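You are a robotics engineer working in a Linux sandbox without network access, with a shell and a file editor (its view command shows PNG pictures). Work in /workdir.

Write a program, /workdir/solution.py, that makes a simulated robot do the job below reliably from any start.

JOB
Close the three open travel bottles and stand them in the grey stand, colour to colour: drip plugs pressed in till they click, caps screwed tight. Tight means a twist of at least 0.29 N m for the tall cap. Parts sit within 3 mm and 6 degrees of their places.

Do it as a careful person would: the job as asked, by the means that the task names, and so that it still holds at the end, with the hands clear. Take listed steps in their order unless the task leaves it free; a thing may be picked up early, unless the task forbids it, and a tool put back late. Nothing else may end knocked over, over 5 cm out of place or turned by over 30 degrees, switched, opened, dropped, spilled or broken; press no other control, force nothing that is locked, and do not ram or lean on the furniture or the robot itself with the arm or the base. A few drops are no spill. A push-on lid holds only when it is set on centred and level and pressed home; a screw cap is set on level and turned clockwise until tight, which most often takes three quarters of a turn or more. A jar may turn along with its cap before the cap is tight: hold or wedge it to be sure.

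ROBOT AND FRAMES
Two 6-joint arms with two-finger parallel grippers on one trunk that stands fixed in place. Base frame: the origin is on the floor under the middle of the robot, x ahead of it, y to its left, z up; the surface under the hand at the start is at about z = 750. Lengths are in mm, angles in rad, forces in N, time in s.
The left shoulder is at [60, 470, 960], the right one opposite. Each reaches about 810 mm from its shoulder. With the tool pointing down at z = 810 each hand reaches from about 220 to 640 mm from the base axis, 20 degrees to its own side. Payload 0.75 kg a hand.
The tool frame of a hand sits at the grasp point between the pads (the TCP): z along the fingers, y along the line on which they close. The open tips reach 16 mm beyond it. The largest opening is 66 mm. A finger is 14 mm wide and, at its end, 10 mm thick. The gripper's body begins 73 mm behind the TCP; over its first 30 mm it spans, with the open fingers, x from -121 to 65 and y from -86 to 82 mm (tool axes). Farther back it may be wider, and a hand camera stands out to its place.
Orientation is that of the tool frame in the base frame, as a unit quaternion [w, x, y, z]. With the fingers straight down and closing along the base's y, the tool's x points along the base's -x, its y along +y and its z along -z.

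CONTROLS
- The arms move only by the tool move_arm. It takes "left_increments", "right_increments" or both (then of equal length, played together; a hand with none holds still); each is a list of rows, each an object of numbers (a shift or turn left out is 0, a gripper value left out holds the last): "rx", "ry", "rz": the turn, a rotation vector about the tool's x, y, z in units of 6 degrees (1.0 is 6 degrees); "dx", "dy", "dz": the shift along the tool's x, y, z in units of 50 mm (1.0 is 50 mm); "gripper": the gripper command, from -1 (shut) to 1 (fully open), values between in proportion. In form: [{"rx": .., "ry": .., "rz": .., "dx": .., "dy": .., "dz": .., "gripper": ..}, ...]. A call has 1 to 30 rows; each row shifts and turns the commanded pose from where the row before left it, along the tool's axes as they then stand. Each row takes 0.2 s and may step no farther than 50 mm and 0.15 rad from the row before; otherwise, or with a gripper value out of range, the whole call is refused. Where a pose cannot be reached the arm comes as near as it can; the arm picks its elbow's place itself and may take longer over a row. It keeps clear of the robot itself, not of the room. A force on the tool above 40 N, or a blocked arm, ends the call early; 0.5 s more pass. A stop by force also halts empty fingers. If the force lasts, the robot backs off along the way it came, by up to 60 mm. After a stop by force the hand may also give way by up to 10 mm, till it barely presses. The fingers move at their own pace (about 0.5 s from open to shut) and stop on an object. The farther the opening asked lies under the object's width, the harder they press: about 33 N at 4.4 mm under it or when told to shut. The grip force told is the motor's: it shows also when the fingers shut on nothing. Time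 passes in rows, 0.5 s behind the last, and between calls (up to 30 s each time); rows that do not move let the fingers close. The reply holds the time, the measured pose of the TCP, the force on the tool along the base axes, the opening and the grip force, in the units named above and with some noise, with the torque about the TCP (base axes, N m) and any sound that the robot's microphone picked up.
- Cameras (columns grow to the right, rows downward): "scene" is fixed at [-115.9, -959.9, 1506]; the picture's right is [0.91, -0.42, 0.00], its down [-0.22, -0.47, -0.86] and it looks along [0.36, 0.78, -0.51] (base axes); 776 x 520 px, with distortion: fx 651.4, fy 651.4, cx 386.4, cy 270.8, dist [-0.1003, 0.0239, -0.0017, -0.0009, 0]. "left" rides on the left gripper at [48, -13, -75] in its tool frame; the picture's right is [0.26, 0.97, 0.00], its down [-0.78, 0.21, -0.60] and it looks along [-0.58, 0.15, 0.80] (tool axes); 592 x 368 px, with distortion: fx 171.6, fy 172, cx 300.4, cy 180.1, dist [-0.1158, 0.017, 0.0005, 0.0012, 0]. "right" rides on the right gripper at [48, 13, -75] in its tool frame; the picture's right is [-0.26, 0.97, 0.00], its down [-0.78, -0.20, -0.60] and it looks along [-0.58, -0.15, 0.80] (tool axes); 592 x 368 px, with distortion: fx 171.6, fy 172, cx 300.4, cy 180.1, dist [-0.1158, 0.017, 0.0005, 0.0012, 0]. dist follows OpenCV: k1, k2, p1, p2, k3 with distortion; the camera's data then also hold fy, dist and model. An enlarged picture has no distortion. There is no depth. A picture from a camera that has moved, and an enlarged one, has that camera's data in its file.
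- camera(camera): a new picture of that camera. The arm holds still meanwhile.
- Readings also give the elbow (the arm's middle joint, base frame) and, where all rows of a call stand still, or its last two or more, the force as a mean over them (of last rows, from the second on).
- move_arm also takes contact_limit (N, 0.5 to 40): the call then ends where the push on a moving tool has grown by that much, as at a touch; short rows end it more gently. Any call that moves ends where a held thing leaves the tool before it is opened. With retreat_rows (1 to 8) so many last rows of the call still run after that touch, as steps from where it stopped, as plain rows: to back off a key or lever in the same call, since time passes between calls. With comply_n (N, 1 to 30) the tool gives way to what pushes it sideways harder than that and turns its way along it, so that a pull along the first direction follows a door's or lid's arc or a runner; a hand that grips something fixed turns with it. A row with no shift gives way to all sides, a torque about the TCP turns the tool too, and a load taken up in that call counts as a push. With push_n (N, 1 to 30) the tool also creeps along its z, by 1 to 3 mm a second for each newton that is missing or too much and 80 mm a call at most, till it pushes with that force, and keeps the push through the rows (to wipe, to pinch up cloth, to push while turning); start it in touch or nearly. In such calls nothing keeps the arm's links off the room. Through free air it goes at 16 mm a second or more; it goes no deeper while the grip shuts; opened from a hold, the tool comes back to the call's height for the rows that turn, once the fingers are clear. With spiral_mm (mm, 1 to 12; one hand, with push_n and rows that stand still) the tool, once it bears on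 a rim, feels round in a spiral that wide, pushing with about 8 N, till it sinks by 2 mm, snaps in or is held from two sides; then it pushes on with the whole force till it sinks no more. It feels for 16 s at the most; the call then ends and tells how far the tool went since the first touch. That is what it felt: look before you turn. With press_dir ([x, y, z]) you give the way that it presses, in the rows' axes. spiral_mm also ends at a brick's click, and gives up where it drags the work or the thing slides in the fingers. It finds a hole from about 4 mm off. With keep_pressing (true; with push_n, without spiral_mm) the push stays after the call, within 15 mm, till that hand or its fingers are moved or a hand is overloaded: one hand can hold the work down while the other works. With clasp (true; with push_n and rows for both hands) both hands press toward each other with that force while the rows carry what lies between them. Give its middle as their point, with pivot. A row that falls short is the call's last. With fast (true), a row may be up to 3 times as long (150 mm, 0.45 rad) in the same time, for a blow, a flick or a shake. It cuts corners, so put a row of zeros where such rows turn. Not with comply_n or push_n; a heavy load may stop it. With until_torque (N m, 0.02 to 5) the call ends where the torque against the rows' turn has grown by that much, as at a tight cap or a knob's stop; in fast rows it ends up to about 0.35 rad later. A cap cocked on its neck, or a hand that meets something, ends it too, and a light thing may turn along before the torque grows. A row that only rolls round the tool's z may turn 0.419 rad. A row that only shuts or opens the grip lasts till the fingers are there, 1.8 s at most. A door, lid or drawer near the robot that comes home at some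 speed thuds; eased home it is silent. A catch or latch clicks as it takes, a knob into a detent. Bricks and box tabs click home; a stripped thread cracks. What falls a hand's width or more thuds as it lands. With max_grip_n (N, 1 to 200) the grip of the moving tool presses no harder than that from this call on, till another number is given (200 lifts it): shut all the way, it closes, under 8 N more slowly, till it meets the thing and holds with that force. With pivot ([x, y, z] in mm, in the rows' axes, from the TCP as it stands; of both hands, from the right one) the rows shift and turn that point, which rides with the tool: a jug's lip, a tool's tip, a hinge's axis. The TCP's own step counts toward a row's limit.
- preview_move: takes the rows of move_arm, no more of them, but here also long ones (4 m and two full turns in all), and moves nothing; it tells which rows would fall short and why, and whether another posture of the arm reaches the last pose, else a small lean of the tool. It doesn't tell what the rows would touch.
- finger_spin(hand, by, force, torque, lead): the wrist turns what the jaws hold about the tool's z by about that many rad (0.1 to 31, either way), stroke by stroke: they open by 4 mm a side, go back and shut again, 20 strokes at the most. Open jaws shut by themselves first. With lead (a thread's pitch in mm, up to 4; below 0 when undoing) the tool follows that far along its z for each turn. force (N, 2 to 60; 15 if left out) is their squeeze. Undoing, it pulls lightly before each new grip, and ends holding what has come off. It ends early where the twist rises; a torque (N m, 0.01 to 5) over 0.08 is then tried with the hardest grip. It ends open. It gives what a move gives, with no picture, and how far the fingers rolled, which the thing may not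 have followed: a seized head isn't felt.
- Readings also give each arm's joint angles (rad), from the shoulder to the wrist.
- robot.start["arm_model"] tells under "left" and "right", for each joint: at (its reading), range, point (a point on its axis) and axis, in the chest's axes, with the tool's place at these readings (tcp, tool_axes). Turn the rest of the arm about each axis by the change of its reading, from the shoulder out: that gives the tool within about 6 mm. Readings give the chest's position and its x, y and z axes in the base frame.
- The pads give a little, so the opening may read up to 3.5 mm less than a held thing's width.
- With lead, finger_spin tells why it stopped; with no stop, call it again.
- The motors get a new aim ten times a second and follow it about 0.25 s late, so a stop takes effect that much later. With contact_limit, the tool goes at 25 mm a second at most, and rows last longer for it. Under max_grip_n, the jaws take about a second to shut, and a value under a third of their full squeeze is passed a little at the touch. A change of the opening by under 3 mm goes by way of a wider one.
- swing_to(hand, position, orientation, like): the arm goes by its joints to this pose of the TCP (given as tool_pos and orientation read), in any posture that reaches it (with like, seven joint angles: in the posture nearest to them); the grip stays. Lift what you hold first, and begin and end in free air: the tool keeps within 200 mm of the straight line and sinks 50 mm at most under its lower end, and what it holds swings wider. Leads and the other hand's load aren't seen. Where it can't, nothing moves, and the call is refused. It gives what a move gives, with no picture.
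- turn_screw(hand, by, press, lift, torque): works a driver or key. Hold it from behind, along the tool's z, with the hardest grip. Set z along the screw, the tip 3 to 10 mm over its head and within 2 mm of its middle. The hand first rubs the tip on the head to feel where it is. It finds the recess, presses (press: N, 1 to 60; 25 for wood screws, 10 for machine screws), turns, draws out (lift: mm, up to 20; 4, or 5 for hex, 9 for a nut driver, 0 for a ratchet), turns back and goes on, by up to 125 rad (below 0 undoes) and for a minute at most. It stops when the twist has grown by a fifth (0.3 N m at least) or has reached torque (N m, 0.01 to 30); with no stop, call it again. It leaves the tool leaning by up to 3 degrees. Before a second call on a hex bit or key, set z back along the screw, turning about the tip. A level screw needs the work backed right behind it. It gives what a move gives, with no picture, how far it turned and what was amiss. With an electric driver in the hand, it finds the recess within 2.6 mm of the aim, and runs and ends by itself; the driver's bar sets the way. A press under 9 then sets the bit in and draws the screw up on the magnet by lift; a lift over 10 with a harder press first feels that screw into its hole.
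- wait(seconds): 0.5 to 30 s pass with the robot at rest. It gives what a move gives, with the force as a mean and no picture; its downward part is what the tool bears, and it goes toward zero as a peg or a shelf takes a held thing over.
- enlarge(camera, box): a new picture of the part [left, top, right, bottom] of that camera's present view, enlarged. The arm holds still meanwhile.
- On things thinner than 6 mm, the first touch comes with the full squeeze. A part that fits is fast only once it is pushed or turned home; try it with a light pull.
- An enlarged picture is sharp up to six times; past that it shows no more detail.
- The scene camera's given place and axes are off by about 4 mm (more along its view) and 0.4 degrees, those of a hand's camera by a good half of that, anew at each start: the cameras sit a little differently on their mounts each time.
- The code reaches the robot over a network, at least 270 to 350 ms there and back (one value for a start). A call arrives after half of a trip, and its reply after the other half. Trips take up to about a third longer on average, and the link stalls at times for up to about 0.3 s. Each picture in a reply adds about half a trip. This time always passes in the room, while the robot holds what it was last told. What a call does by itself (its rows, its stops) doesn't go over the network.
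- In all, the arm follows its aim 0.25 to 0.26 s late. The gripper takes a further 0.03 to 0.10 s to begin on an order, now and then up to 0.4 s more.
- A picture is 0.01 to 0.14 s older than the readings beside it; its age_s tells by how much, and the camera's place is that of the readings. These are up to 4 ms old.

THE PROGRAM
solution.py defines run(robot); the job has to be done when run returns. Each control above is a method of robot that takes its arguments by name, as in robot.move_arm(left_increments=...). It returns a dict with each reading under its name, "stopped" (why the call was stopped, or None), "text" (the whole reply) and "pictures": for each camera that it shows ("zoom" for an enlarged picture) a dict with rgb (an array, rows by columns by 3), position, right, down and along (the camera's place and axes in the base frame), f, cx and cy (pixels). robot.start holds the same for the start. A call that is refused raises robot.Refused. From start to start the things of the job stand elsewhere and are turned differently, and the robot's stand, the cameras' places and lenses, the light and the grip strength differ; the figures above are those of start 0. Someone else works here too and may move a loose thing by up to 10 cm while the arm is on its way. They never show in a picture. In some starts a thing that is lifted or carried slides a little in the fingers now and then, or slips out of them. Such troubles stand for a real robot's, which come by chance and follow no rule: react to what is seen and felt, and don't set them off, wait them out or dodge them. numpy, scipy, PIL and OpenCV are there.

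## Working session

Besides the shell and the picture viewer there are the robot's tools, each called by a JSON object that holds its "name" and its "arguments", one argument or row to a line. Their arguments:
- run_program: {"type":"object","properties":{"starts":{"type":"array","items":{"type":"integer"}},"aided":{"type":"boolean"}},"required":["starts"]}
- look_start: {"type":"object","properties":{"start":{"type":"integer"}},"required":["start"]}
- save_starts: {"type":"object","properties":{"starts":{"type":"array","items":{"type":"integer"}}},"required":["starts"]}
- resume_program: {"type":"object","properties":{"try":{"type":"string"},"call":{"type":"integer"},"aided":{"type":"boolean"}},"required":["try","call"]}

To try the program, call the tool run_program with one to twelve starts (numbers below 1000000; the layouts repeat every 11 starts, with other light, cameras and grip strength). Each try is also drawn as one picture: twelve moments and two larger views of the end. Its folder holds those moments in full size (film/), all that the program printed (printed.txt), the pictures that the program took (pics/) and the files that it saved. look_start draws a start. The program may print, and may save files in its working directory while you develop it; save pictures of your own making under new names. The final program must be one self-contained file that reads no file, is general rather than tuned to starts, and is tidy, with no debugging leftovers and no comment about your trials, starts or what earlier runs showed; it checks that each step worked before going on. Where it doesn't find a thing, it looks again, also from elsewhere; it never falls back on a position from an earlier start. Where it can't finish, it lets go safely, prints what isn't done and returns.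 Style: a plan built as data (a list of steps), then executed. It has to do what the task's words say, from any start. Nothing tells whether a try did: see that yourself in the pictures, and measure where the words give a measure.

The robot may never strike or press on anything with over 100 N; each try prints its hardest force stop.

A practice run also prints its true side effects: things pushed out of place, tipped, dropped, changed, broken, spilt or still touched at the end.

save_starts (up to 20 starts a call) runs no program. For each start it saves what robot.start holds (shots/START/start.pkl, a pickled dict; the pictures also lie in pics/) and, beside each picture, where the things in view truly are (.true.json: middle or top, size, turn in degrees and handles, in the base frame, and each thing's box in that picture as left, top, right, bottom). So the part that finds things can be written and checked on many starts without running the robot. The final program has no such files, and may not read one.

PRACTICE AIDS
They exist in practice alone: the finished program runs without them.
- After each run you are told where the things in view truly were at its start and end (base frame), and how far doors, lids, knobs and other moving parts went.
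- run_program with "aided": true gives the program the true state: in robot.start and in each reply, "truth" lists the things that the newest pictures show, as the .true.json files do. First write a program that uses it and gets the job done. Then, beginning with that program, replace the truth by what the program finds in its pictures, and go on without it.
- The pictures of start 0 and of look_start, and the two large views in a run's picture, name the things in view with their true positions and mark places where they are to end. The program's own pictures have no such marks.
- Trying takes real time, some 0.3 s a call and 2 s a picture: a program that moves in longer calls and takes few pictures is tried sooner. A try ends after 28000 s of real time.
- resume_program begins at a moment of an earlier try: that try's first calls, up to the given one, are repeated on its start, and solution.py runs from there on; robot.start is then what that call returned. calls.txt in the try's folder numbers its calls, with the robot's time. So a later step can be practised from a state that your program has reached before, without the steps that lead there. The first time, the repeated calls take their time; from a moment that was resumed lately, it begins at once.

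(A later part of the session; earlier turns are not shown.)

{"name": "run_program", "arguments": {
  "starts": [23,24,25,26,28,29,31,32,36,40,42,43],
  "aided": true
}}

```text
start 23: the program ran to its end; ended at 1296 s after 781 calls; force stops 0; side effects: none; picture: runs/015_start23/film.png
truly, at the start (base frame, mm): blue-banded bottle middle [399.0, 142.0, 796.0], turned 174.0 degrees; pink-banded bottle middle [437.0, -260.0, 802.0], turned -65.0 degrees; green-banded bottle middle [546.0, -169.0, 802.0], turned -29.0 degrees; drip plug middle [447.0, -360.0, 759.0], turned -141.0 degrees; tall cap middle [589.0, -53.0, 766.0], turned -98.0 degrees; drip plug middle [458.0, -42.0, 767.0], turned 66.0 degrees; tall cap middle [313.0, -300.0, 772.0], turned 130.0 degrees; drip plug middle [330.0, -152.0, 767.0], turned -41.0 degrees; tall cap middle [455.0, 64.0, 772.0], turned -22.0 degrees; bottle stand middle [398.0, -111.0, 769.0], turned -90.0 degrees; bottle board middle [433.0, -121.0, 758.0], turned -90.0 degrees; lens box middle [358.0, 385.0, 759.0], turned -86.0 degrees; wipes box middle [463.0, 380.0, 758.0], turned -95.0 degrees; bottle leaflet middle [771.0, -93.0, 883.0], turned -92.0 degrees
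truly, at the end (base frame, mm): blue-banded bottle middle [401.0, -54.0, 808.0], turned 160.0 degrees; pink-banded bottle middle [401.0, -114.0, 808.0], turned -19.0 degrees; green-banded bottle middle [402.0, -174.0, 808.0], turned -16.0 degrees; tall cap middle [401.0, -54.0, 856.0], turned -157.0 degrees; tall cap middle [401.0, -114.0, 856.0], turned 57.0 degrees; tall cap middle [402.0, -174.0, 856.0], turned -104.0 degrees; bottle brush middle [428.0, -645.0, 812.0], turned -90.0 degrees; lens box middle [358.0, 385.0, 759.0], turned -86.0 degrees; washed cap middle [361.0, -585.0, 767.0], turned -90.0 degrees; wipes box middle [463.0, 380.0, 758.0], turned -95.0 degrees; short peg middle [468.0, -600.0, 780.0], turned -90.0 degrees; washed cap middle [361.0, -645.0, 767.0], turned -90.0 degrees; long peg middle [543.0, -585.0, 795.0], turned -90.0 degrees; peg board middle [453.0, -645.0, 764.0], turned -90.0 degrees; washed cap middle [361.0, -705.0, 767.0], turned -90.0 degrees; short peg middle [468.0, -690.0, 780.0], turned -90.0 degrees
All three bottles are closed and stand in their holes.

start 24: the program ran to its end; ended at 1201 s after 732 calls; force stops 0; side effects: none; picture: runs/015_start24/film.png
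truly, at the start (base frame, mm): blue-banded bottle middle [423.0, 88.0, 802.0], turned 103.0 degrees; pink-banded bottle middle [513.0, 137.0, 802.0], turned -147.0 degrees; green-banded bottle middle [585.0, -68.0, 796.0], turned 155.0 degrees; drip plug middle [638.0, -265.0, 761.0], turned -88.0 degrees; tall cap middle [459.0, -116.0, 772.0], turned -99.0 degrees; drip plug middle [498.0, -182.0, 767.0], turned 104.0 degrees; tall cap middle [586.0, 31.0, 766.0], turned 61.0 degrees; drip plug middle [412.0, -359.0, 761.0], turned -115.0 degrees; tall cap middle [295.0, -86.0, 770.0], turned -10.0 degrees; bottle stand middle [398.0, -61.0, 769.0], turned -90.0 degrees; bottle board middle [433.0, -71.0, 758.0], turned -90.0 degrees; washed cap middle [361.0, -535.0, 767.0], turned -90.0 degrees; lens box middle [358.0, 435.0, 759.0], turned -86.0 degrees; short peg middle [468.0, -550.0, 780.0], turned -90.0 degrees; wipes box middle [463.0, 430.0, 758.0], turned -95.0 degrees; bottle brush middle [428.0, -595.0, 812.0], turned -90.0 degrees
truly, at the end (base frame, mm): blue-banded bottle middle [400.0, -5.0, 808.0], turned 75.0 degrees; pink-banded bottle middle [401.0, -65.0, 808.0], turned -164.0 degrees; green-banded bottle middle [401.0, -125.0, 808.0], turned 138.0 degrees; tall cap middle [400.0, -5.0, 856.0], turned 66.0 degrees; tall cap middle [401.0, -65.0, 856.0], turned -47.0 degrees; tall cap middle [401.0, -125.0, 856.0], turned -79.0 degrees; bottle brush middle [428.0, -595.0, 812.0], turned -90.0 degrees; washed cap middle [361.0, -535.0, 767.0], turned -90.0 degrees; lens box middle [358.0, 435.0, 759.0], turned -86.0 degrees; washed cap middle [361.0, -595.0, 767.0], turned -90.0 degrees; short peg middle [468.0, -550.0, 780.0], turned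 -90.0 degrees; wipes box middle [463.0, 430.0, 758.0], turned -95.0 degrees; long peg middle [543.0, -535.0, 795.0], turned -90.0 degrees; washed cap middle [361.0, -655.0, 767.0], turned -90.0 degrees; peg board middle [453.0, -595.0, 764.0], turned -90.0 degrees; long peg middle [543.0, -595.0, 795.0], turned -90.0 degrees
All three bottles are closed and stand in their holes.

start 25: the program ran to its end; ended at 1363 s after 779 calls; force stops 0; side effects: none; picture: runs/015_start25/film.png
truly, at the start (base frame, mm): blue-banded bottle middle [598.0, 108.0, 796.0], turned 38.0 degrees; pink-banded bottle middle [451.0, 97.0, 802.0], turned -117.0 degrees; green-banded bottle middle [520.0, 33.0, 802.0], turned 36.0 degrees; drip plug middle [467.0, -188.0, 767.0], turned -25.0 degrees; tall cap middle [297.0, -17.0, 770.0], turned -76.0 degrees; drip plug middle [278.0, -130.0, 759.0], turned -119.0 degrees; tall cap middle [583.0, -206.0, 766.0], turned 97.0 degrees; drip plug middle [332.0, -307.0, 759.0], turned -172.0 degrees; tall cap middle [513.0, -30.0, 772.0], turned -148.0 degrees; bottle stand middle [398.0, -61.0, 769.0], turned -90.0 degrees; bottle board middle [433.0, -71.0, 758.0], turned -90.0 degrees
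truly, at the end (base frame, mm): blue-banded bottle middle [400.0, -5.0, 808.0], turned 13.0 degrees; pink-banded bottle middle [400.0, -64.0, 808.0], turned -109.0 degrees; green-banded bottle middle [400.0, -124.0, 808.0], turned 7.0 degrees; tall cap middle [400.0, -5.0, 856.0], turned -150.0 degrees; tall cap middle [400.0, -64.0, 856.0], turned 43.0 degrees; tall cap middle [400.0, -124.0, 856.0], turned 131.0 degrees; bottle brush middle [428.0, -595.0, 812.0], turned -90.0 degrees; washed cap middle [361.0, -535.0, 767.0], turned -90.0 degrees; lens box middle [358.0, 435.0, 759.0], turned -86.0 degrees; washed cap middle [361.0, -595.0, 767.0], turned -90.0 degrees; short peg middle [468.0, -550.0, 780.0], turned -90.0 degrees; wipes box middle [463.0, 430.0, 758.0], turned -95.0 degrees; long peg middle [543.0, -535.0, 795.0], turned -90.0 degrees; washed cap middle [361.0, -655.0, 767.0], turned -90.0 degrees; peg board middle [453.0, -595.0, 764.0], turned -90.0 degrees; short peg middle [468.0, -640.0, 780.0], turned -90.0 degrees
Setback while trying to press the green drip plug in till it clicks: the right arm has no clear way
All three bottles are closed and stand in their holes.

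start 26: the program ran to its end; ended at 3234 s after 2058 calls; force stops 18, the hardest at 50 N; side effects: ts cap green on the floor; picture: runs/015_start26/film.png
truly, at the start (base frame, mm): blue-banded bottle middle [439.0, 164.0, 796.0], turned -116.0 degrees; pink-banded bottle middle [644.0, -90.0, 796.0], turned 123.0 degrees; green-banded bottle middle [596.0, 128.0, 796.0], turned -35.0 degrees; drip plug middle [526.0, -396.0, 761.0], turned -110.0 degrees; tall cap middle [362.0, 115.0, 766.0], turned -76.0 degrees; drip plug middle [625.0, 9.0, 761.0], turned 39.0 degrees; tall cap middle [325.0, -109.0, 764.0], turned -80.0 degrees; drip plug middle [559.0, -194.0, 767.0], turned 75.0 degrees; tall cap middle [326.0, 14.0, 764.0], turned 82.0 degrees; bottle stand middle [448.0, -111.0, 769.0], turned -90.0 degrees; bottle board middle [483.0, -121.0, 758.0], turned -90.0 degrees; lens box middle [408.0, 385.0, 759.0], turned -86.0 degrees; wipes box middle [513.0, 380.0, 758.0], turned -95.0 degrees
truly, at the end (base frame, mm): blue-banded bottle middle [452.0, -49.0, 808.0], turned -165.0 degrees; pink-banded bottle middle [644.0, -90.0, 796.0], turned 123.0 degrees; green-banded bottle middle [451.0, -109.0, 808.0], turned -32.0 degrees; tall cap middle [452.0, -49.0, 856.0], turned 176.0 degrees; drip plug middle [625.0, 9.0, 761.0], turned 39.0 degrees; tall cap middle [325.0, -109.0, 764.0], turned -80.0 degrees; drip plug middle [451.0, -109.0, 858.0], turned 104.0 degrees; lens box middle [408.0, 385.0, 759.0], turned -86.0 degrees; washed cap middle [411.0, -585.0, 767.0], turned -90.0 degrees; washed cap middle [411.0, -645.0, 767.0], turned -90.0 degrees; wipes box middle [513.0, 380.0, 758.0], turned -95.0 degrees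; short peg middle [518.0, -600.0, 780.0], turned -90.0 degrees; washed cap middle [411.0, -705.0, 767.0], turned -90.0 degrees; long peg middle [593.0, -585.0, 795.0], turned -90.0 degrees; peg board middle [503.0, -645.0, 764.0], turned -90.0 degrees
freeing the hands: the right arm was stopped: stopped in row 7 (right hand): the force on the tool passed its limit at 45 N (the readings are from after the stop); the commanded pose is now the measured one
Setback while trying to move the green bottle to its own hole: the green bottle is not where it was
Setback while trying to move the green bottle to its own hole: the green bottle is not in sight
Setback while trying to move the green bottle to its own hole: the green bottle is not in sight
Setback while trying to move the green bottle to its own hole: the green bottle is not in sight
Setback while trying to move the green bottle to its own hole: the green bottle is not in sight
Setback while trying to move the green bottle to its own hole: the green bottle is not in sight
Setback while trying to move the green bottle to its own hole: the green bottle is not in sight
Setback while trying to move the green bottle to its own hole: the green bottle is not in sight
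Setback while trying to move the green bottle to its own hole: the green bottle is not in sight
Setback while trying to move the green bottle to its own hole: the green bottle is not in sight
Setback while trying to stand the pink bottle in its hole: no grip brings the pink bottle to its place
Setback while trying to stand the pink bottle in its hole: no grip brings the pink bottle to its place
Setback while trying to stand the pink bottle in its hole: no grip brings the pink bottle to its place
Setback while trying to stand the pink bottle in its hole: no grip brings the pink bottle to its place
Setback while trying to stand the pink bottle in its hole: no grip brings the pink bottle to its place
Setback while trying to stand the pink bottle in its hole: no grip brings the pink bottle to its place
Setback while trying to stand the pink bottle in its hole: no grip brings the pink bottle to its place
Setback while trying to stand the pink bottle in its hole: no grip brings the pink bottle to its place
Setback while trying to stand the pink bottle in its hole: no grip brings the pink bottle to its place
Setback while trying to stand the pink bottle in its hole: no grip brings the pink bottle to its place
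Not done: set the green cap on its bottle
Not done: screw the green cap tight
Not done: move the green bottle to its own hole
Not done: stand the pink bottle in its hole
Not done: press the pink drip plug in till it clicks
Not done: set the pink cap on its bottle
Not done: screw the pink cap tight

start 28: the program ran to its end; ended at 1285 s after 823 calls; force stops 0; side effects: none; picture: runs/015_start28/film.png
truly, at the start (base frame, mm): blue-banded bottle middle [626.0, 81.0, 796.0], turned 8.0 degrees; pink-banded bottle middle [524.0, 276.0, 802.0], turned -111.0 degrees; green-banded bottle middle [460.0, 298.0, 802.0], turned 115.0 degrees; drip plug middle [284.0, 259.0, 761.0], turned 180.0 degrees; tall cap middle [486.0, -132.0, 766.0], turned 108.0 degrees; drip plug middle [568.0, -9.0, 764.0], turned -61.0 degrees; tall cap middle [290.0, 81.0, 766.0], turned -6.0 degrees; drip plug middle [550.0, 123.0, 767.0], turned 137.0 degrees; tall cap middle [539.0, -149.0, 766.0], turned -18.0 degrees; bottle stand middle [398.0, 139.0, 769.0], turned -90.0 degrees; bottle board middle [433.0, 129.0, 758.0], turned -90.0 degrees; washed cap middle [361.0, -335.0, 767.0], turned -90.0 degrees; bottle brush middle [428.0, -395.0, 812.0], turned -90.0 degrees; short peg middle [468.0, -350.0, 780.0], turned -90.0 degrees; washed cap middle [361.0, -395.0, 767.0], turned -90.0 degrees; long peg middle [543.0, -335.0, 795.0], turned -90.0 degrees
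truly, at the end (base frame, mm): blue-banded bottle middle [403.0, 203.0, 808.0], turned 32.0 degrees; pink-banded bottle middle [403.0, 143.0, 808.0], turned -172.0 degrees; green-banded bottle middle [403.0, 83.0, 808.0], turned 64.0 degrees; tall cap middle [403.0, 203.0, 856.0], turned 130.0 degrees; tall cap middle [403.0, 143.0, 856.0], turned -81.0 degrees; tall cap middle [403.0, 83.0, 856.0], turned -63.0 degrees; bottle brush middle [428.0, -395.0, 812.0], turned -90.0 degrees; washed cap middle [361.0, -455.0, 767.0], turned -90.0 degrees; washed cap middle [361.0, -395.0, 767.0], turned -90.0 degrees; short peg middle [468.0, -440.0, 780.0], turned -90.0 degrees; washed cap middle [361.0, -335.0, 767.0], turned -90.0 degrees; short peg middle [468.0, -350.0, 780.0], turned -90.0 degrees; peg board middle [453.0, -395.0, 764.0], turned -90.0 degrees; long peg middle [543.0, -455.0, 795.0], turned -90.0 degrees; long peg middle [543.0, -395.0, 795.0], turned -90.0 degrees; lens box middle [358.0, 635.0, 759.0], turned -86.0 degrees
All three bottles are closed and stand in their holes.

start 29: the program ran to its end; ended at 1361 s after 836 calls; force stops 0; side effects: none; picture: runs/015_start29/film.png
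truly, at the start (base frame, mm): blue-banded bottle middle [464.0, -363.0, 796.0], turned 142.0 degrees; pink-banded bottle middle [646.0, 8.0, 796.0], turned -3.0 degrees; green-banded bottle middle [365.0, 83.0, 802.0], turned 87.0 degrees; drip plug middle [332.0, 14.0, 759.0], turned -156.0 degrees; tall cap middle [589.0, -220.0, 772.0], turned 177.0 degrees; drip plug middle [619.0, 94.0, 764.0], turned 50.0 degrees; tall cap middle [425.0, -301.0, 766.0], turned 98.0 degrees; drip plug middle [507.0, -18.0, 767.0], turned -176.0 degrees; tall cap middle [633.0, -85.0, 766.0], turned 8.0 degrees; lens box middle [408.0, 435.0, 759.0], turned -86.0 degrees; wipes box middle [513.0, 430.0, 758.0], turned -95.0 degrees; bottle stand middle [448.0, -61.0, 769.0], turned -90.0 degrees; bottle board middle [483.0, -71.0, 758.0], turned -90.0 degrees; washed cap middle [411.0, -535.0, 767.0], turned -90.0 degrees
truly, at the end (base frame, mm): blue-banded bottle middle [449.0, -4.0, 808.0], turned -163.0 degrees; pink-banded bottle middle [450.0, -64.0, 808.0], turned -43.0 degrees; green-banded bottle middle [450.0, -124.0, 808.0], turned 77.0 degrees; tall cap middle [449.0, -4.0, 856.0], turned 97.0 degrees; tall cap middle [450.0, -64.0, 856.0], turned 45.0 degrees; tall cap middle [450.0, -124.0, 856.0], turned -13.0 degrees; washed cap middle [411.0, -535.0, 767.0], turned -90.0 degrees; lens box middle [408.0, 435.0, 759.0], turned -86.0 degrees; washed cap middle [411.0, -595.0, 767.0], turned -90.0 degrees; short peg middle [518.0, -550.0, 780.0], turned -90.0 degrees; wipes box middle [513.0, 430.0, 758.0], turned -95.0 degrees; washed cap middle [411.0, -655.0, 767.0], turned -90.0 degrees; peg board middle [503.0, -595.0, 764.0], turned -90.0 degrees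; long peg middle [593.0, -535.0, 795.0], turned -90.0 degrees; long peg middle [593.0, -595.0, 795.0], turned -90.0 degrees
Setback while trying to set the green cap on its bottle: the green cap is not where it was
All three bottles are closed and stand in their holes.

start 31: the program ran to its end; ended at 1238 s after 783 calls; force stops 0; side effects: none; picture: runs/015_start31/film.png
truly, at the start (base frame, mm): blue-banded bottle middle [577.0, 123.0, 796.0], turned -132.0 degrees; pink-banded bottle middle [362.0, 310.0, 796.0], turned -84.0 degrees; green-banded bottle middle [544.0, 270.0, 796.0], turned 147.0 degrees; drip plug middle [518.0, 66.0, 767.0], turned -14.0 degrees; tall cap middle [468.0, 82.0, 772.0], turned 12.0 degrees; drip plug middle [344.0, -207.0, 759.0], turned 9.0 degrees; tall cap middle [618.0, -183.0, 766.0], turned 50.0 degrees; drip plug middle [604.0, -2.0, 761.0], turned -81.0 degrees; tall cap middle [479.0, -269.0, 766.0], turned 164.0 degrees; bottle stand middle [398.0, 39.0, 769.0], turned -90.0 degrees; bottle board middle [433.0, 29.0, 758.0], turned -90.0 degrees; washed cap middle [361.0, -435.0, 767.0], turned -90.0 degrees; short peg middle [468.0, -450.0, 780.0], turned -90.0 degrees; bottle brush middle [428.0, -495.0, 812.0], turned -90.0 degrees; long peg middle [543.0, -435.0, 795.0], turned -90.0 degrees; washed cap middle [361.0, -495.0, 767.0], turned -90.0 degrees
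truly, at the end (base frame, mm): blue-banded bottle middle [402.0, 103.0, 808.0], turned -152.0 degrees; pink-banded bottle middle [401.0, 43.0, 808.0], turned -120.0 degrees; green-banded bottle middle [401.0, -16.0, 808.0], turned 89.0 degrees; tall cap middle [402.0, 103.0, 856.0], turned -129.0 degrees; tall cap middle [401.0, 43.0, 856.0], turned -17.0 degrees; tall cap middle [401.0, -16.0, 856.0], turned 159.0 degrees; bottle brush middle [428.0, -495.0, 812.0], turned -90.0 degrees; washed cap middle [361.0, -435.0, 767.0], turned -90.0 degrees; washed cap middle [361.0, -495.0, 767.0], turned -90.0 degrees; washed cap middle [361.0, -555.0, 767.0], turned -90.0 degrees; lens box middle [358.0, 535.0, 759.0], turned -86.0 degrees; short peg middle [468.0, -450.0, 780.0], turned -90.0 degrees; short peg middle [468.0, -540.0, 780.0], turned -90.0 degrees; peg board middle [453.0, -495.0, 764.0], turned -90.0 degrees; wipes box middle [463.0, 530.0, 758.0], turned -95.0 degrees; long peg middle [543.0, -435.0, 795.0], turned -90.0 degrees
All three bottles are closed and stand in their holes.

start 32: the program ran to its end; ended at 1480 s after 898 calls; force stops 0; side effects: none; picture: runs/015_start32/film.png
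truly, at the start (base frame, mm): blue-banded bottle middle [593.0, -108.0, 796.0], turned -132.0 degrees; pink-banded bottle middle [535.0, 229.0, 802.0], turned 144.0 degrees; green-banded bottle middle [540.0, 77.0, 802.0], turned 129.0 degrees; drip plug middle [414.0, -110.0, 759.0], turned -34.0 degrees; tall cap middle [463.0, 21.0, 772.0], turned 98.0 degrees; drip plug middle [518.0, 175.0, 767.0], turned 97.0 degrees; tall cap middle [465.0, 94.0, 772.0], turned 67.0 degrees; drip plug middle [498.0, -103.0, 759.0], turned -17.0 degrees; tall cap middle [316.0, 29.0, 772.0], turned -57.0 degrees; bottle stand middle [398.0, 139.0, 769.0], turned -90.0 degrees; washed cap middle [361.0, -335.0, 767.0], turned -90.0 degrees; bottle board middle [433.0, 129.0, 758.0], turned -90.0 degrees; bottle brush middle [428.0, -395.0, 812.0], turned -90.0 degrees; short peg middle [468.0, -350.0, 780.0], turned -90.0 degrees; long peg middle [543.0, -335.0, 795.0], turned -90.0 degrees; washed cap middle [361.0, -395.0, 767.0], turned -90.0 degrees
truly, at the end (base frame, mm): blue-banded bottle middle [402.0, 202.0, 808.0], turned -135.0 degrees; pink-banded bottle middle [402.0, 143.0, 808.0], turned 90.0 degrees; green-banded bottle middle [402.0, 84.0, 808.0], turned -147.0 degrees; tall cap middle [402.0, 202.0, 856.0], turned 21.0 degrees; tall cap middle [402.0, 143.0, 856.0], turned -45.0 degrees; tall cap middle [402.0, 84.0, 856.0], turned -100.0 degrees; bottle brush middle [428.0, -395.0, 812.0], turned -90.0 degrees; washed cap middle [361.0, -455.0, 767.0], turned -90.0 degrees; washed cap middle [361.0, -395.0, 767.0], turned -90.0 degrees; short peg middle [468.0, -440.0, 780.0], turned -90.0 degrees; washed cap middle [361.0, -335.0, 767.0], turned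 -90.0 degrees; short peg middle [468.0, -350.0, 780.0], turned -90.0 degrees; peg board middle [453.0, -395.0, 764.0], turned -90.0 degrees; long peg middle [543.0, -455.0, 795.0], turned -90.0 degrees; long peg middle [543.0, -395.0, 795.0], turned -90.0 degrees; long peg middle [543.0, -335.0, 795.0], turned -90.0 degrees
Setback while trying to tie the right hand and its camera to the stand: the right arm has no clear way
All three bottles are closed and stand in their holes.

start 36: the program ran to its end; ended at 1335 s after 793 calls; force stops 0; side effects: none; picture: runs/015_start36/film.png
truly, at the start (base frame, mm): blue-banded bottle middle [598.0, 108.0, 796.0], turned 38.0 degrees; pink-banded bottle middle [451.0, 97.0, 802.0], turned -117.0 degrees; green-banded bottle middle [520.0, 33.0, 802.0], turned 36.0 degrees; drip plug middle [467.0, -188.0, 767.0], turned -25.0 degrees; tall cap middle [297.0, -17.0, 770.0], turned -76.0 degrees; drip plug middle [278.0, -130.0, 759.0], turned -119.0 degrees; tall cap middle [583.0, -206.0, 766.0], turned 97.0 degrees; drip plug middle [332.0, -307.0, 759.0], turned -172.0 degrees; tall cap middle [513.0, -30.0, 772.0], turned -148.0 degrees; bottle stand middle [398.0, -61.0, 769.0], turned -90.0 degrees; bottle board middle [433.0, -71.0, 758.0], turned -90.0 degrees; lens box middle [358.0, 435.0, 759.0], turned -86.0 degrees; wipes box middle [463.0, 430.0, 758.0], turned -95.0 degrees
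truly, at the end (base frame, mm): blue-banded bottle middle [399.0, -4.0, 808.0], turned 9.0 degrees; pink-banded bottle middle [400.0, -63.0, 808.0], turned -121.0 degrees; green-banded bottle middle [399.0, -124.0, 808.0], turned 12.0 degrees; tall cap middle [399.0, -4.0, 856.0], turned 166.0 degrees; tall cap middle [400.0, -63.0, 856.0], turned 35.0 degrees; tall cap middle [399.0, -124.0, 856.0], turned 132.0 degrees; bottle brush middle [428.0, -595.0, 812.0], turned -90.0 degrees; washed cap middle [361.0, -535.0, 767.0], turned -90.0 degrees; lens box middle [358.0, 435.0, 759.0], turned -86.0 degrees; washed cap middle [361.0, -595.0, 767.0], turned -90.0 degrees; short peg middle [468.0, -550.0, 780.0], turned -90.0 degrees; wipes box middle [463.0, 430.0, 758.0], turned -95.0 degrees; long peg middle [543.0, -535.0, 795.0], turned -90.0 degrees; washed cap middle [361.0, -655.0, 767.0], turned -90.0 degrees; peg board middle [453.0, -595.0, 764.0], turned -90.0 degrees; short peg middle [468.0, -640.0, 780.0], turned -90.0 degrees
Setback while trying to press the pink drip plug in till it clicks: the fingers did not close on the pink plug
All three bottles are closed and stand in their holes.

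start 40: the program ran to its end; ended at 1323 s after 811 calls; force stops 0; side effects: none; picture: runs/015_start40/film.png
truly, at the start (base frame, mm): blue-banded bottle middle [463.0, -363.0, 796.0], turned 142.0 degrees; pink-banded bottle middle [646.0, 8.0, 796.0], turned -3.0 degrees; green-banded bottle middle [365.0, 83.0, 802.0], turned 87.0 degrees; drip plug middle [332.0, 14.0, 759.0], turned -156.0 degrees; tall cap middle [589.0, -220.0, 772.0], turned 177.0 degrees; drip plug middle [619.0, 93.0, 764.0], turned 50.0 degrees; tall cap middle [425.0, -302.0, 766.0], turned 98.0 degrees; drip plug middle [507.0, -18.0, 767.0], turned -176.0 degrees; tall cap middle [633.0, -85.0, 766.0], turned 8.0 degrees; lens box middle [408.0, 435.0, 759.0], turned -86.0 degrees; wipes box middle [513.0, 430.0, 758.0], turned -95.0 degrees; bottle stand middle [448.0, -61.0, 769.0], turned -90.0 degrees; bottle board middle [483.0, -71.0, 758.0], turned -90.0 degrees; washed cap middle [411.0, -535.0, 767.0], turned -90.0 degrees; bottle brush middle [478.0, -595.0, 812.0], turned -90.0 degrees; short peg middle [518.0, -550.0, 780.0], turned -90.0 degrees
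truly, at the end (base frame, mm): blue-banded bottle middle [450.0, -4.0, 808.0], turned -164.0 degrees; pink-banded bottle middle [450.0, -64.0, 808.0], turned -46.0 degrees; green-banded bottle middle [450.0, -124.0, 808.0], turned 43.0 degrees; tall cap middle [450.0, -4.0, 856.0], turned 95.0 degrees; tall cap middle [450.0, -64.0, 856.0], turned 55.0 degrees; tall cap middle [450.0, -124.0, 856.0], turned -14.0 degrees; bottle brush middle [478.0, -595.0, 812.0], turned -90.0 degrees; washed cap middle [411.0, -535.0, 767.0], turned -90.0 degrees; lens box middle [408.0, 435.0, 759.0], turned -86.0 degrees; washed cap middle [411.0, -595.0, 767.0], turned -90.0 degrees; short peg middle [518.0, -550.0, 780.0], turned -90.0 degrees; wipes box middle [513.0, 430.0, 758.0], turned -95.0 degrees; washed cap middle [411.0, -655.0, 767.0], turned -90.0 degrees; peg board middle [503.0, -595.0, 764.0], turned -90.0 degrees; long peg middle [593.0, -535.0, 795.0], turned -90.0 degrees; short peg middle [518.0, -640.0, 780.0], turned -90.0 degrees
All three bottles are closed and stand in their holes.

start 42: the program ran to its end; ended at 2935 s after 1919 calls; force stops 1, the hardest at 47 N; side effects: none; picture: runs/015_start42/film.png
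truly, at the start (base frame, mm): blue-banded bottle middle [577.0, 123.0, 796.0], turned -132.0 degrees; pink-banded bottle middle [362.0, 310.0, 796.0], turned -84.0 degrees; green-banded bottle middle [544.0, 270.0, 796.0], turned 147.0 degrees; drip plug middle [518.0, 66.0, 767.0], turned -14.0 degrees; tall cap middle [468.0, 82.0, 772.0], turned 12.0 degrees; drip plug middle [344.0, -207.0, 759.0], turned 9.0 degrees; tall cap middle [618.0, -183.0, 766.0], turned 50.0 degrees; drip plug middle [604.0, -2.0, 761.0], turned -81.0 degrees; tall cap middle [479.0, -269.0, 766.0], turned 164.0 degrees; bottle stand middle [398.0, 39.0, 769.0], turned -90.0 degrees; bottle board middle [433.0, 29.0, 758.0], turned -90.0 degrees; washed cap middle [361.0, -435.0, 767.0], turned -90.0 degrees; short peg middle [468.0, -450.0, 780.0], turned -90.0 degrees; lens box middle [358.0, 535.0, 759.0], turned -86.0 degrees; bottle brush middle [428.0, -495.0, 812.0], turned -90.0 degrees; wipes box middle [463.0, 530.0, 758.0], turned -95.0 degrees
truly, at the end (base frame, mm): blue-banded bottle middle [401.0, 105.0, 808.0], turned -153.0 degrees; pink-banded bottle middle [402.0, 46.0, 808.0], turned -119.0 degrees; green-banded bottle middle [402.0, -15.0, 808.0], turned 96.0 degrees; tall cap middle [401.0, 105.0, 856.0], turned -127.0 degrees; tall cap middle [402.0, 46.0, 856.0], turned -15.0 degrees; drip plug middle [402.0, -15.0, 858.0], turned -41.0 degrees; tall cap middle [380.0, -229.0, 764.0], turned -104.0 degrees; bottle brush middle [428.0, -495.0, 812.0], turned -90.0 degrees; washed cap middle [361.0, -495.0, 767.0], turned -90.0 degrees; washed cap middle [361.0, -435.0, 767.0], turned -90.0 degrees; washed cap middle [361.0, -555.0, 767.0], turned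 -90.0 degrees; short peg middle [468.0, -450.0, 780.0], turned -90.0 degrees; lens box middle [358.0, 535.0, 759.0], turned -86.0 degrees; short peg middle [468.0, -540.0, 780.0], turned -90.0 degrees; peg board middle [453.0, -495.0, 764.0], turned -90.0 degrees; wipes box middle [463.0, 530.0, 758.0], turned -95.0 degrees
Setback while trying to set the green cap on its bottle: the right arm has no clear way
Setback while trying to set the green cap on its bottle: the right arm has no clear way
Setback while trying to set the green cap on its bottle: the green cap keeps catching on the rim
Setback while trying to set the green cap on its bottle: the green cap keeps catching on the rim
Setback while trying to set the green cap on its bottle: the green cap keeps catching on the rim
Setback while trying to set the green cap on its bottle: the right arm has no clear way
Setback while trying to set the green cap on its bottle: the right arm has no clear way
Setback while trying to set the green cap on its bottle: the green cap keeps catching on the rim
Setback while trying to set the green cap on its bottle: the right arm was stopped: stopped in row 4 (right hand): the force on the tool passed its limit at 47 N (the readings are from after the stop); the commanded pose is now the measured one
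Setback while trying to set the green cap on its bottle: the green cap keeps catching on the rim
Not done: set the green cap on its bottle
Not done: screw the green cap tight

start 43: the program ran to its end; ended at 1330 s after 827 calls; force stops 0; side effects: none; picture: runs/015_start43/film.png
truly, at the start (base frame, mm): blue-banded bottle middle [593.0, -108.0, 796.0], turned -132.0 degrees; pink-banded bottle middle [535.0, 229.0, 802.0], turned 144.0 degrees; green-banded bottle middle [540.0, 77.0, 802.0], turned 129.0 degrees; drip plug middle [414.0, -110.0, 759.0], turned -34.0 degrees; tall cap middle [463.0, 21.0, 772.0], turned 98.0 degrees; drip plug middle [518.0, 175.0, 767.0], turned 97.0 degrees; tall cap middle [465.0, 94.0, 772.0], turned 67.0 degrees; drip plug middle [498.0, -103.0, 759.0], turned -17.0 degrees; tall cap middle [316.0, 29.0, 772.0], turned -57.0 degrees; bottle stand middle [398.0, 139.0, 769.0], turned -90.0 degrees; washed cap middle [361.0, -335.0, 767.0], turned -90.0 degrees; bottle board middle [433.0, 129.0, 758.0], turned -90.0 degrees; bottle brush middle [428.0, -395.0, 812.0], turned -90.0 degrees; short peg middle [468.0, -350.0, 780.0], turned -90.0 degrees; washed cap middle [361.0, -395.0, 767.0], turned -90.0 degrees; long peg middle [543.0, -335.0, 795.0], turned -90.0 degrees
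truly, at the end (base frame, mm): blue-banded bottle middle [402.0, 201.0, 808.0], turned -134.0 degrees; pink-banded bottle middle [402.0, 142.0, 808.0], turned 92.0 degrees; green-banded bottle middle [402.0, 82.0, 808.0], turned -147.0 degrees; tall cap middle [402.0, 201.0, 856.0], turned 22.0 degrees; tall cap middle [402.0, 142.0, 856.0], turned -44.0 degrees; tall cap middle [402.0, 82.0, 856.0], turned -99.0 degrees; bottle brush middle [428.0, -395.0, 812.0], turned -90.0 degrees; washed cap middle [361.0, -455.0, 767.0], turned -90.0 degrees; washed cap middle [361.0, -395.0, 767.0], turned -90.0 degrees; short peg middle [468.0, -440.0, 780.0], turned -90.0 degrees; washed cap middle [361.0, -335.0, 767.0], turned -90.0 degrees; short peg middle [468.0, -350.0, 780.0], turned -90.0 degrees; peg board middle [453.0, -395.0, 764.0], turned -90.0 degrees; long peg middle [543.0, -455.0, 795.0], turned -90.0 degrees; long peg middle [543.0, -395.0, 795.0], turned -90.0 degrees; drip tray middle [370.0, -675.0, 761.0], turned -90.0 degrees
All three bottles are closed and stand in their holes.
```

```bash
cd /workdir/runs; grep -v " go \|swing\|  rec " 015_start26/debug.txt | cut -c1-230 | sed -n '7,18p;34,120p'
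```

```text
[64 149] SEARCH all
[119 223]   fit l 0.82 d [-1.7 -1.9  0.6] the green cap at [319.5   9.8 764.8] tilt 90.1 az -9 | err [ 0.8 -2.2  0.8] tilt 90 yaw 82
[122 234]   fit r 0.86 d [-0.6 -0.4  0.1] the green cap at [320.6  11.3 764.3] tilt 90.5 az -8 | err [ 1.9 -0.7  0.3] tilt 90 yaw 82
[124 238]   fit r 0.92 d [ 0.5 -0.8 -0.2] the pink cap at [ 319.1 -110.9  764.2] tilt 91.3 az 10 | err [1.3 0.2 0.2] tilt 90 yaw -80
[126 241]   fit r 0.91 d [ 0.5 -0.9  0. ] the pink cap at [ 319.  -111.   764.4] tilt 91.3 az 10 | err [1.2 0.1 0.4] tilt 90 yaw -80
[128 245]   fit r 0.93 d [ 0.5 -1.   0.1] the pink cap at [ 319.  -111.1  764.5] tilt 91.3 az 10 | err [ 1.2 -0.1  0.5] tilt 90 yaw -80
[128 245]    found the blue bottle at [431.8 162.  796. ] tilt 0.0 az 0 | err [ 0.1 -0.   0. ] tilt 0 yaw -116
[128 245]    found the pink bottle at [636.1 -92.4 796. ] tilt 0.0 az 0 | err [-0.7 -0.6  0. ] tilt 0 yaw 123
[128 245]    found the green bottle at [589.3 126.6 796. ] tilt 0.0 az 0 | err [0.6 0.4 0. ] tilt 0 yaw -35
[128 245]    found the blue plug at [ 519.4 -398.9  761.5] tilt 0.0 az 0 | err [ 0.4 -1.   0.5] tilt 0 yaw -110
[128 245]    found the pink plug at [619.3   7.4 761.5] tilt 0.0 az 0 | err [1.6 0.1 0.5] tilt 0 yaw 39
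[128 245]    found the green plug at [ 554.3 -196.   767.5] tilt 0.0 az 0 | err [ 2.4 -0.2  0.5] tilt 0 yaw 75
[174 313] PLAN toward_seat the green plug right g15 lean 15 hd 30 c 0.0+0.7 to [ 438.7 -114.7  846. ] g15 sweep 0 []
[179 332]   fit r 0.98 d [-2.3  0.5 -0.7] the green plug at [ 552.  -195.5  766.8] tilt 0.2 az -128 | err [ 1.7  2.2 -0.2] tilt 0 yaw 75
[181 334]   fit r 0.92 d [ 0.3 -0.1 -0.3] the green plug at [ 552.3 -195.6  766.6] tilt 0.3 az -143 | err [ 2.   2.1 -0.4] tilt 0 yaw 75
[184 339]     shut r 11.5 33.2
[187 344]   load 0.88/1 dfoot [-2.2  0.3 -1.9] dtilt 0.7 w 11.4 the green plug at [ 450.2 -106.1  890.9] tilt 0.6 az -17 | err [ 1.7  2.4 -1.1] tilt 3 yaw 91
[188 344]   fit r 0.98 d [ 0.9  1.1 -0. ] the green bottle at [ 440.4 -113.4  808. ] tilt 0.4 az 23 | err [ 0.9  1.1 -0. ] tilt 0 yaw -20
[188 344]   seat [ 440.4 -113.4  846. ] stand [ 439.4 -114.5] 89.9
[198 360]    line_up -> rise 10.7 F [0.1 0.6 1.5] off [0.3 0.2]
[202 365]    sink -> rise 1.1 F [-0.1 -1.   7.6] off [3.3 3. ]
[203 366]    >> snap 
[203 366]    press -> rise -0.1 F [ 0.5 -0.1 11.6] off 
[207 371]   fit r 0.94 d [-2.2 -2.8  1.6] the green plug at [ 440.8 -113.9  859. ] tilt 0.6 az -129 | err [0.3 0.6 1. ] tilt 0 yaw 116
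[207 371] STEP set the green cap on its bottle
[210 371] PLAN toward_seat the green cap right g75f lean 16 hd 172 c 0.6+0.4 to [ 440.4 -113.4  843. ] g75 sweep 0 []
[214 384]   fit r 0.93 d [-1.2  0.8 -0.2] the green cap at [319.4  12.1 764.1] tilt 89.9 az -8 | err [1.8 1.5 0.1] tilt 90 yaw 82
[217 389]   fit r 0.96 d [-0.   0.1 -0. ] the green cap at [319.4  12.2 764.1] tilt 89.8 az -8 | err [1.8 1.6 0.1] tilt 90 yaw 82
[220 393]     shut r 26.9 33.4
[225 405]   load 0.96/1 dfoot [ 0.5 -0.1 -0.7] dtilt 1.1 w 26.9 the green cap at [ 447.1 -129.   901.7] tilt 0.8 az -38 | err [ 2.7  1.6 -0.3] tilt 179 yaw 118
[226 405]   fit r 0.86 d [2.  0.4 0. ] the green plug at [ 442.3 -113.1  857.5] tilt 0.0 az 73 | err [ 1.9  1.5 -0.5] tilt 0 yaw 116
[226 405]   seat [ 442.3 -113.1  843. ] stand [ 439.4 -114.5] 89.9
[241 428]    line_up -> rise 25.9 F [ 1.4  3.8 17.3] off [1.3 1.5]
[242 430]    sink -> rise 26.0 F [-4.  -5.8 19.9] off [2.6 3.6]
[247 436]   load 0.96/1 dfoot [ 0. -0. -0.] dtilt 0.0 w 26.9 the green cap at [ 447.3 -129.7  899.5] tilt 0.9 az -19 | err [ 2.9  0.9 -0.5] tilt 179 yaw 118
[248 436]   fit r 0.87 d [1.9 0.9 0. ] the green plug at [ 442.2 -112.5  857.5] tilt 0.0 az -29 | err [ 1.8  2.  -0.5] tilt 0 yaw 114
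[248 436]   seat [ 442.2 -112.5  843. ] stand [ 439.4 -114.5] 89.9
[263 459]    line_up -> rise 26.0 F [-0.5  4.1 17.5] off [1.8 2. ]
[264 461]    sink -> rise 26.4 F [-4.2 -3.1 18.8] off [2.6 2.9]
[268 466]   load 0.97/1 dfoot [0. 0. 0.] dtilt 0.1 w 26.9 the green cap at [ 447.5 -128.7  898.8] tilt 1.2 az -17 | err [ 3.1  1.8 -0.2] tilt 179 yaw 119
[269 466]   fit r 0.85 d [2.5 1.4 0. ] the green plug at [ 442.8 -112.1  857.5] tilt 0.0 az -92 | err [ 1.4  1.5 -0.5] tilt 0 yaw 113
[269 466]   seat [ 442.8 -112.1  843. ] stand [ 439.4 -114.5] 89.9
[284 489]    line_up -> rise 26.8 F [-3.  -5.  15.7] off [2.5 2.1]
[285 490]    sink -> rise 26.7 F [-3.9 -5.6 20.1] off [3.8 2.6]
[289 495]   load 0.97/1 dfoot [0. 0. 0.] dtilt 0.0 w 26.9 the green cap at [ 449.3 -125.5  901.7] tilt 1.3 az -9 | err [ 2.9  1.1 -0.3] tilt 179 yaw 119
[290 495]   fit r 0.92 d [2.1 1.5 0. ] the green plug at [ 442.5 -111.9  857.5] tilt 0.0 az 13 | err [ 2.   1.6 -0.5] tilt 0 yaw 110
[290 495]   seat [ 442.5 -111.9  843. ] stand [ 439.4 -114.5] 89.9
[305 518]    line_up -> rise 26.3 F [-3.1 -2.8 16.9] off [2.4 1.2]
[306 519]    sink -> rise 26.4 F [-5.  -6.  21.4] off [3.6 2.5]
[310 524]   load 0.97/1 dfoot [ 0. -0. -0.] dtilt 0.0 w 26.9 the green cap at [ 447.3 -128.3  901.1] tilt 1.7 az -20 | err [2.9 1.3 0.1] tilt 178 yaw 119
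[311 524]   fit r 0.87 d [2.4 1.8 0. ] the green plug at [ 442.7 -111.6  857.5] tilt 0.0 az 15 | err [ 1.3  1.9 -0.5] tilt 0 yaw 109
[311 524]   seat [ 442.7 -111.6  843. ] stand [ 439.4 -114.5] 89.9
[326 548]    line_up -> rise 26.5 F [-0.6  2.6 17.1] off [1.8 1.3]
[327 549]    sink -> rise 26.4 F [-1.7 -1.7 19.4] off [2.9 2.3]
[332 555]   load 0.97/1 dfoot [ 0. -0. -0.] dtilt 0.0 w 26.9 the green cap at [ 447.3 -127.6  900.4] tilt 1.3 az -21 | err [2.9 0.9 0.4] tilt 179 yaw 118
[333 555]   fit r 0.86 d [2.3 1.8 0. ] the green plug at [ 442.6 -111.6  857.5] tilt 0.0 az 50 | err [ 2.2  2.  -0.5] tilt 0 yaw 108
[333 555]   seat [ 442.6 -111.6  843. ] stand [ 439.4 -114.5] 89.9
[348 578]    line_up -> rise 26.3 F [-3.2 -5.1 16.9] off [1.4 0.1]
[349 580]    sink -> rise 26.4 F [-3.3 -5.9 19.5] off [2.9 2. ]
[353 585]   load 0.97/1 dfoot [0. 0. 0.] dtilt 0.0 w 26.9 the green cap at [ 446.2 -125.2  899.6] tilt 1.4 az -29 | err [ 2.8  1.4 -0.4] tilt 178 yaw 119
[354 585]   fit r 0.85 d [2.8 1.9 0. ] the green plug at [ 443.2 -111.5  857.5] tilt 0.0 az -65 | err [ 1.7  2.  -0.5] tilt 0 yaw 108
[354 585]   seat [ 443.2 -111.5  843. ] stand [ 439.4 -114.5] 89.9
[369 608]    line_up -> rise 26.1 F [-3.9 -3.1 18.5] off [2.2 1.6]
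[370 609]    sink -> rise 26.3 F [-2.7 -3.1 21. ] off [2.8 2.4]
[374 614]   load 0.96/1 dfoot [0. 0. 0.] dtilt 0.0 w 26.9 the green cap at [ 446.5 -128.2  897.9] tilt 1.6 az -26 | err [ 3.1  1.4 -0.1] tilt 178 yaw 119
[375 614]   fit r 0.85 d [3.2 3.  0. ] the green plug at [ 443.6 -110.5  857.5] tilt 0.0 az -0 | err [ 2.2  2.1 -0.5] tilt 0 yaw 106
[375 614]   seat [ 443.6 -110.5  843. ] stand [ 439.4 -114.5] 89.9
[390 637]    line_up -> rise 26.5 F [-2.2 -1.3 15.2] off [2.  1.2]
[391 638]    sink -> rise 26.3 F [-3.6 -3.3 20.2] off [2.9 1.3]
[395 643]   load 0.96/1 dfoot [0. 0. 0.] dtilt 0.0 w 26.9 the green cap at [ 448.5 -129.   898.5] tilt 1.7 az -28 | err [ 3.1  1.6 -0.5] tilt 178 yaw 119
[396 643]   fit r 0.90 d [3.1 2.7 0. ] the green plug at [ 443.4 -110.7  857.5] tilt 0.0 az -31 | err [ 2.   1.8 -0.5] tilt 0 yaw 107
[396 643]   seat [ 443.4 -110.7  843. ] stand [ 439.4 -114.5] 89.9
[411 667]    line_up -> rise 26.4 F [1.9 4.5 5.7] off [1.4 2.3]
[412 668]    sink -> rise 26.1 F [-4.3 -5.  19.6] off [2.3 2.6]
[414 672] PRINT Setback while trying to set the green cap on its bottle: the green cap keeps catching on the rim
[421 684]   load 1.00/1 dfoot [ 0.1 -0.   0.2] dtilt 0.1 w 26.9 the green cap at [318.9  11.6 800.6] tilt 91.5 az -8 | err [ 1.3  2.  -0.4] tilt 88 yaw 77
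[427 694]   fit r 0.94 d [-0.5  1.1 -0.6] the green cap at [316.5  13.4 763.6] tilt 90.6 az -9 | err [ 1.9  1.7 -0.4] tilt 89 yaw 79
[431 701] PLAN toward_seat the green cap right g75 lean 16 hd 171 c 0.4+0.0 to [ 440.4 -113.4  843. ] g75 sweep 0 []
[433 710]   fit r 0.98 d [-0.2 -0.9 -0.3] the green cap at [316.3  12.5 764.1] tilt 88.9 az -9 | err [1.7 0.8 0.1] tilt 89 yaw 79
[436 714]   fit r 0.88 d [ 0.9  0.2 -0.1] the green cap at [317.2  12.7 763.9] tilt 89.0 az -9 | err [ 2.6  1.1 -0.1] tilt 89 yaw 79
[439 719]     shut r 27.1 32.5
[446 734]   load 0.95/1 dfoot [ 0.7 -0.1 -0.3] dtilt 1.2 w 27.1 the green cap at [ 439.7 -116.1  900.2] tilt 0.9 az -143 | err [1.3 0.5 1.2] tilt 179 yaw -150
[447 734]   fit r 0.93 d [4.2 3.  0.2] the green plug at [ 444.6 -110.4  857.7] tilt 0.1 az -101 | err [ 2.1  2.1 -0.3] tilt 0 yaw 108
[447 734]   seat [ 444.6 -110.4  843. ] stand [ 439.4 -114.5] 89.9
[462 757]    line_up -> rise 27.0 F [ 1.5  1.3 12.8] off [3.6 2.5]
[463 758]    sink -> rise 26.8 F [-1.9 -1.  18.9] off [2.9 3.5]
[467 763]   load 0.97/1 dfoot [ 0.1 -0.  -0.2] dtilt 0.4 w 27.1 the green cap at [ 437.4 -117.9  897.5] tilt 0.2 az -160 | err [0.9 0.6 0.5] tilt 177 yaw -150
[468 763]   fit r 0.98 d [ 3.5  2.6 -0.1] the green plug at [ 443.8 -110.8  857.4] tilt 0.1 az -84 | err [ 2.4  1.7 -0.6] tilt 0 yaw 109
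[468 763]   seat [ 443.8 -110.8  843. ] stand [ 439.4 -114.5] 89.9
[483 787]    line_up -> rise 27.0 F [ 1.1 -1.1 14.6] off [2.7 2.3]
[484 788]    sink -> rise 26.8 F [-1.3 -2.1 15.9] off [3.7 2.5]
[488 793]   load 0.97/1 dfoot [-0. -0.  0.] dtilt 0.6 w 27.1 the green cap at [ 435.1 -117.4  895.3] tilt 0.5 az 64 | err [1.7 1.1 0.3] tilt 177 yaw -150
[489 793]   fit r 0.98 d [3.4 2.6 0.4] the green plug at [ 443.8 -110.8  857.9] tilt 0.1 az -51 | err [ 2.3  1.7 -0.1] tilt 0 yaw 108
[489 793]   seat [ 443.8 -110.8  843. ] stand [ 439.4 -114.5] 89.9
[504 817]    line_up -> rise 27.1 F [-0.1 -0.4 14.8] off [4.  3.7]
[505 818]    sink -> rise 27.0 F [ 0.1 -0.9 17.5] off [4.6 3.7]
[509 824]   load 0.95/1 dfoot [ 0. -0.  0.] dtilt 0.7 w 27.1 the green cap at [ 436.1 -117.   897.2] tilt 0.6 az 158 | err [0.7 0.6 0.2] tilt 177 yaw -150
[510 824]   fit r 0.98 d [3.1 2.5 0.1] the green plug at [ 443.4 -110.9  857.6] tilt 0.1 az -63 | err [ 2.   1.6 -0.4] tilt 0 yaw 107
[510 824]   seat [ 443.4 -110.9  843. ] stand [ 439.4 -114.5] 89.9
```

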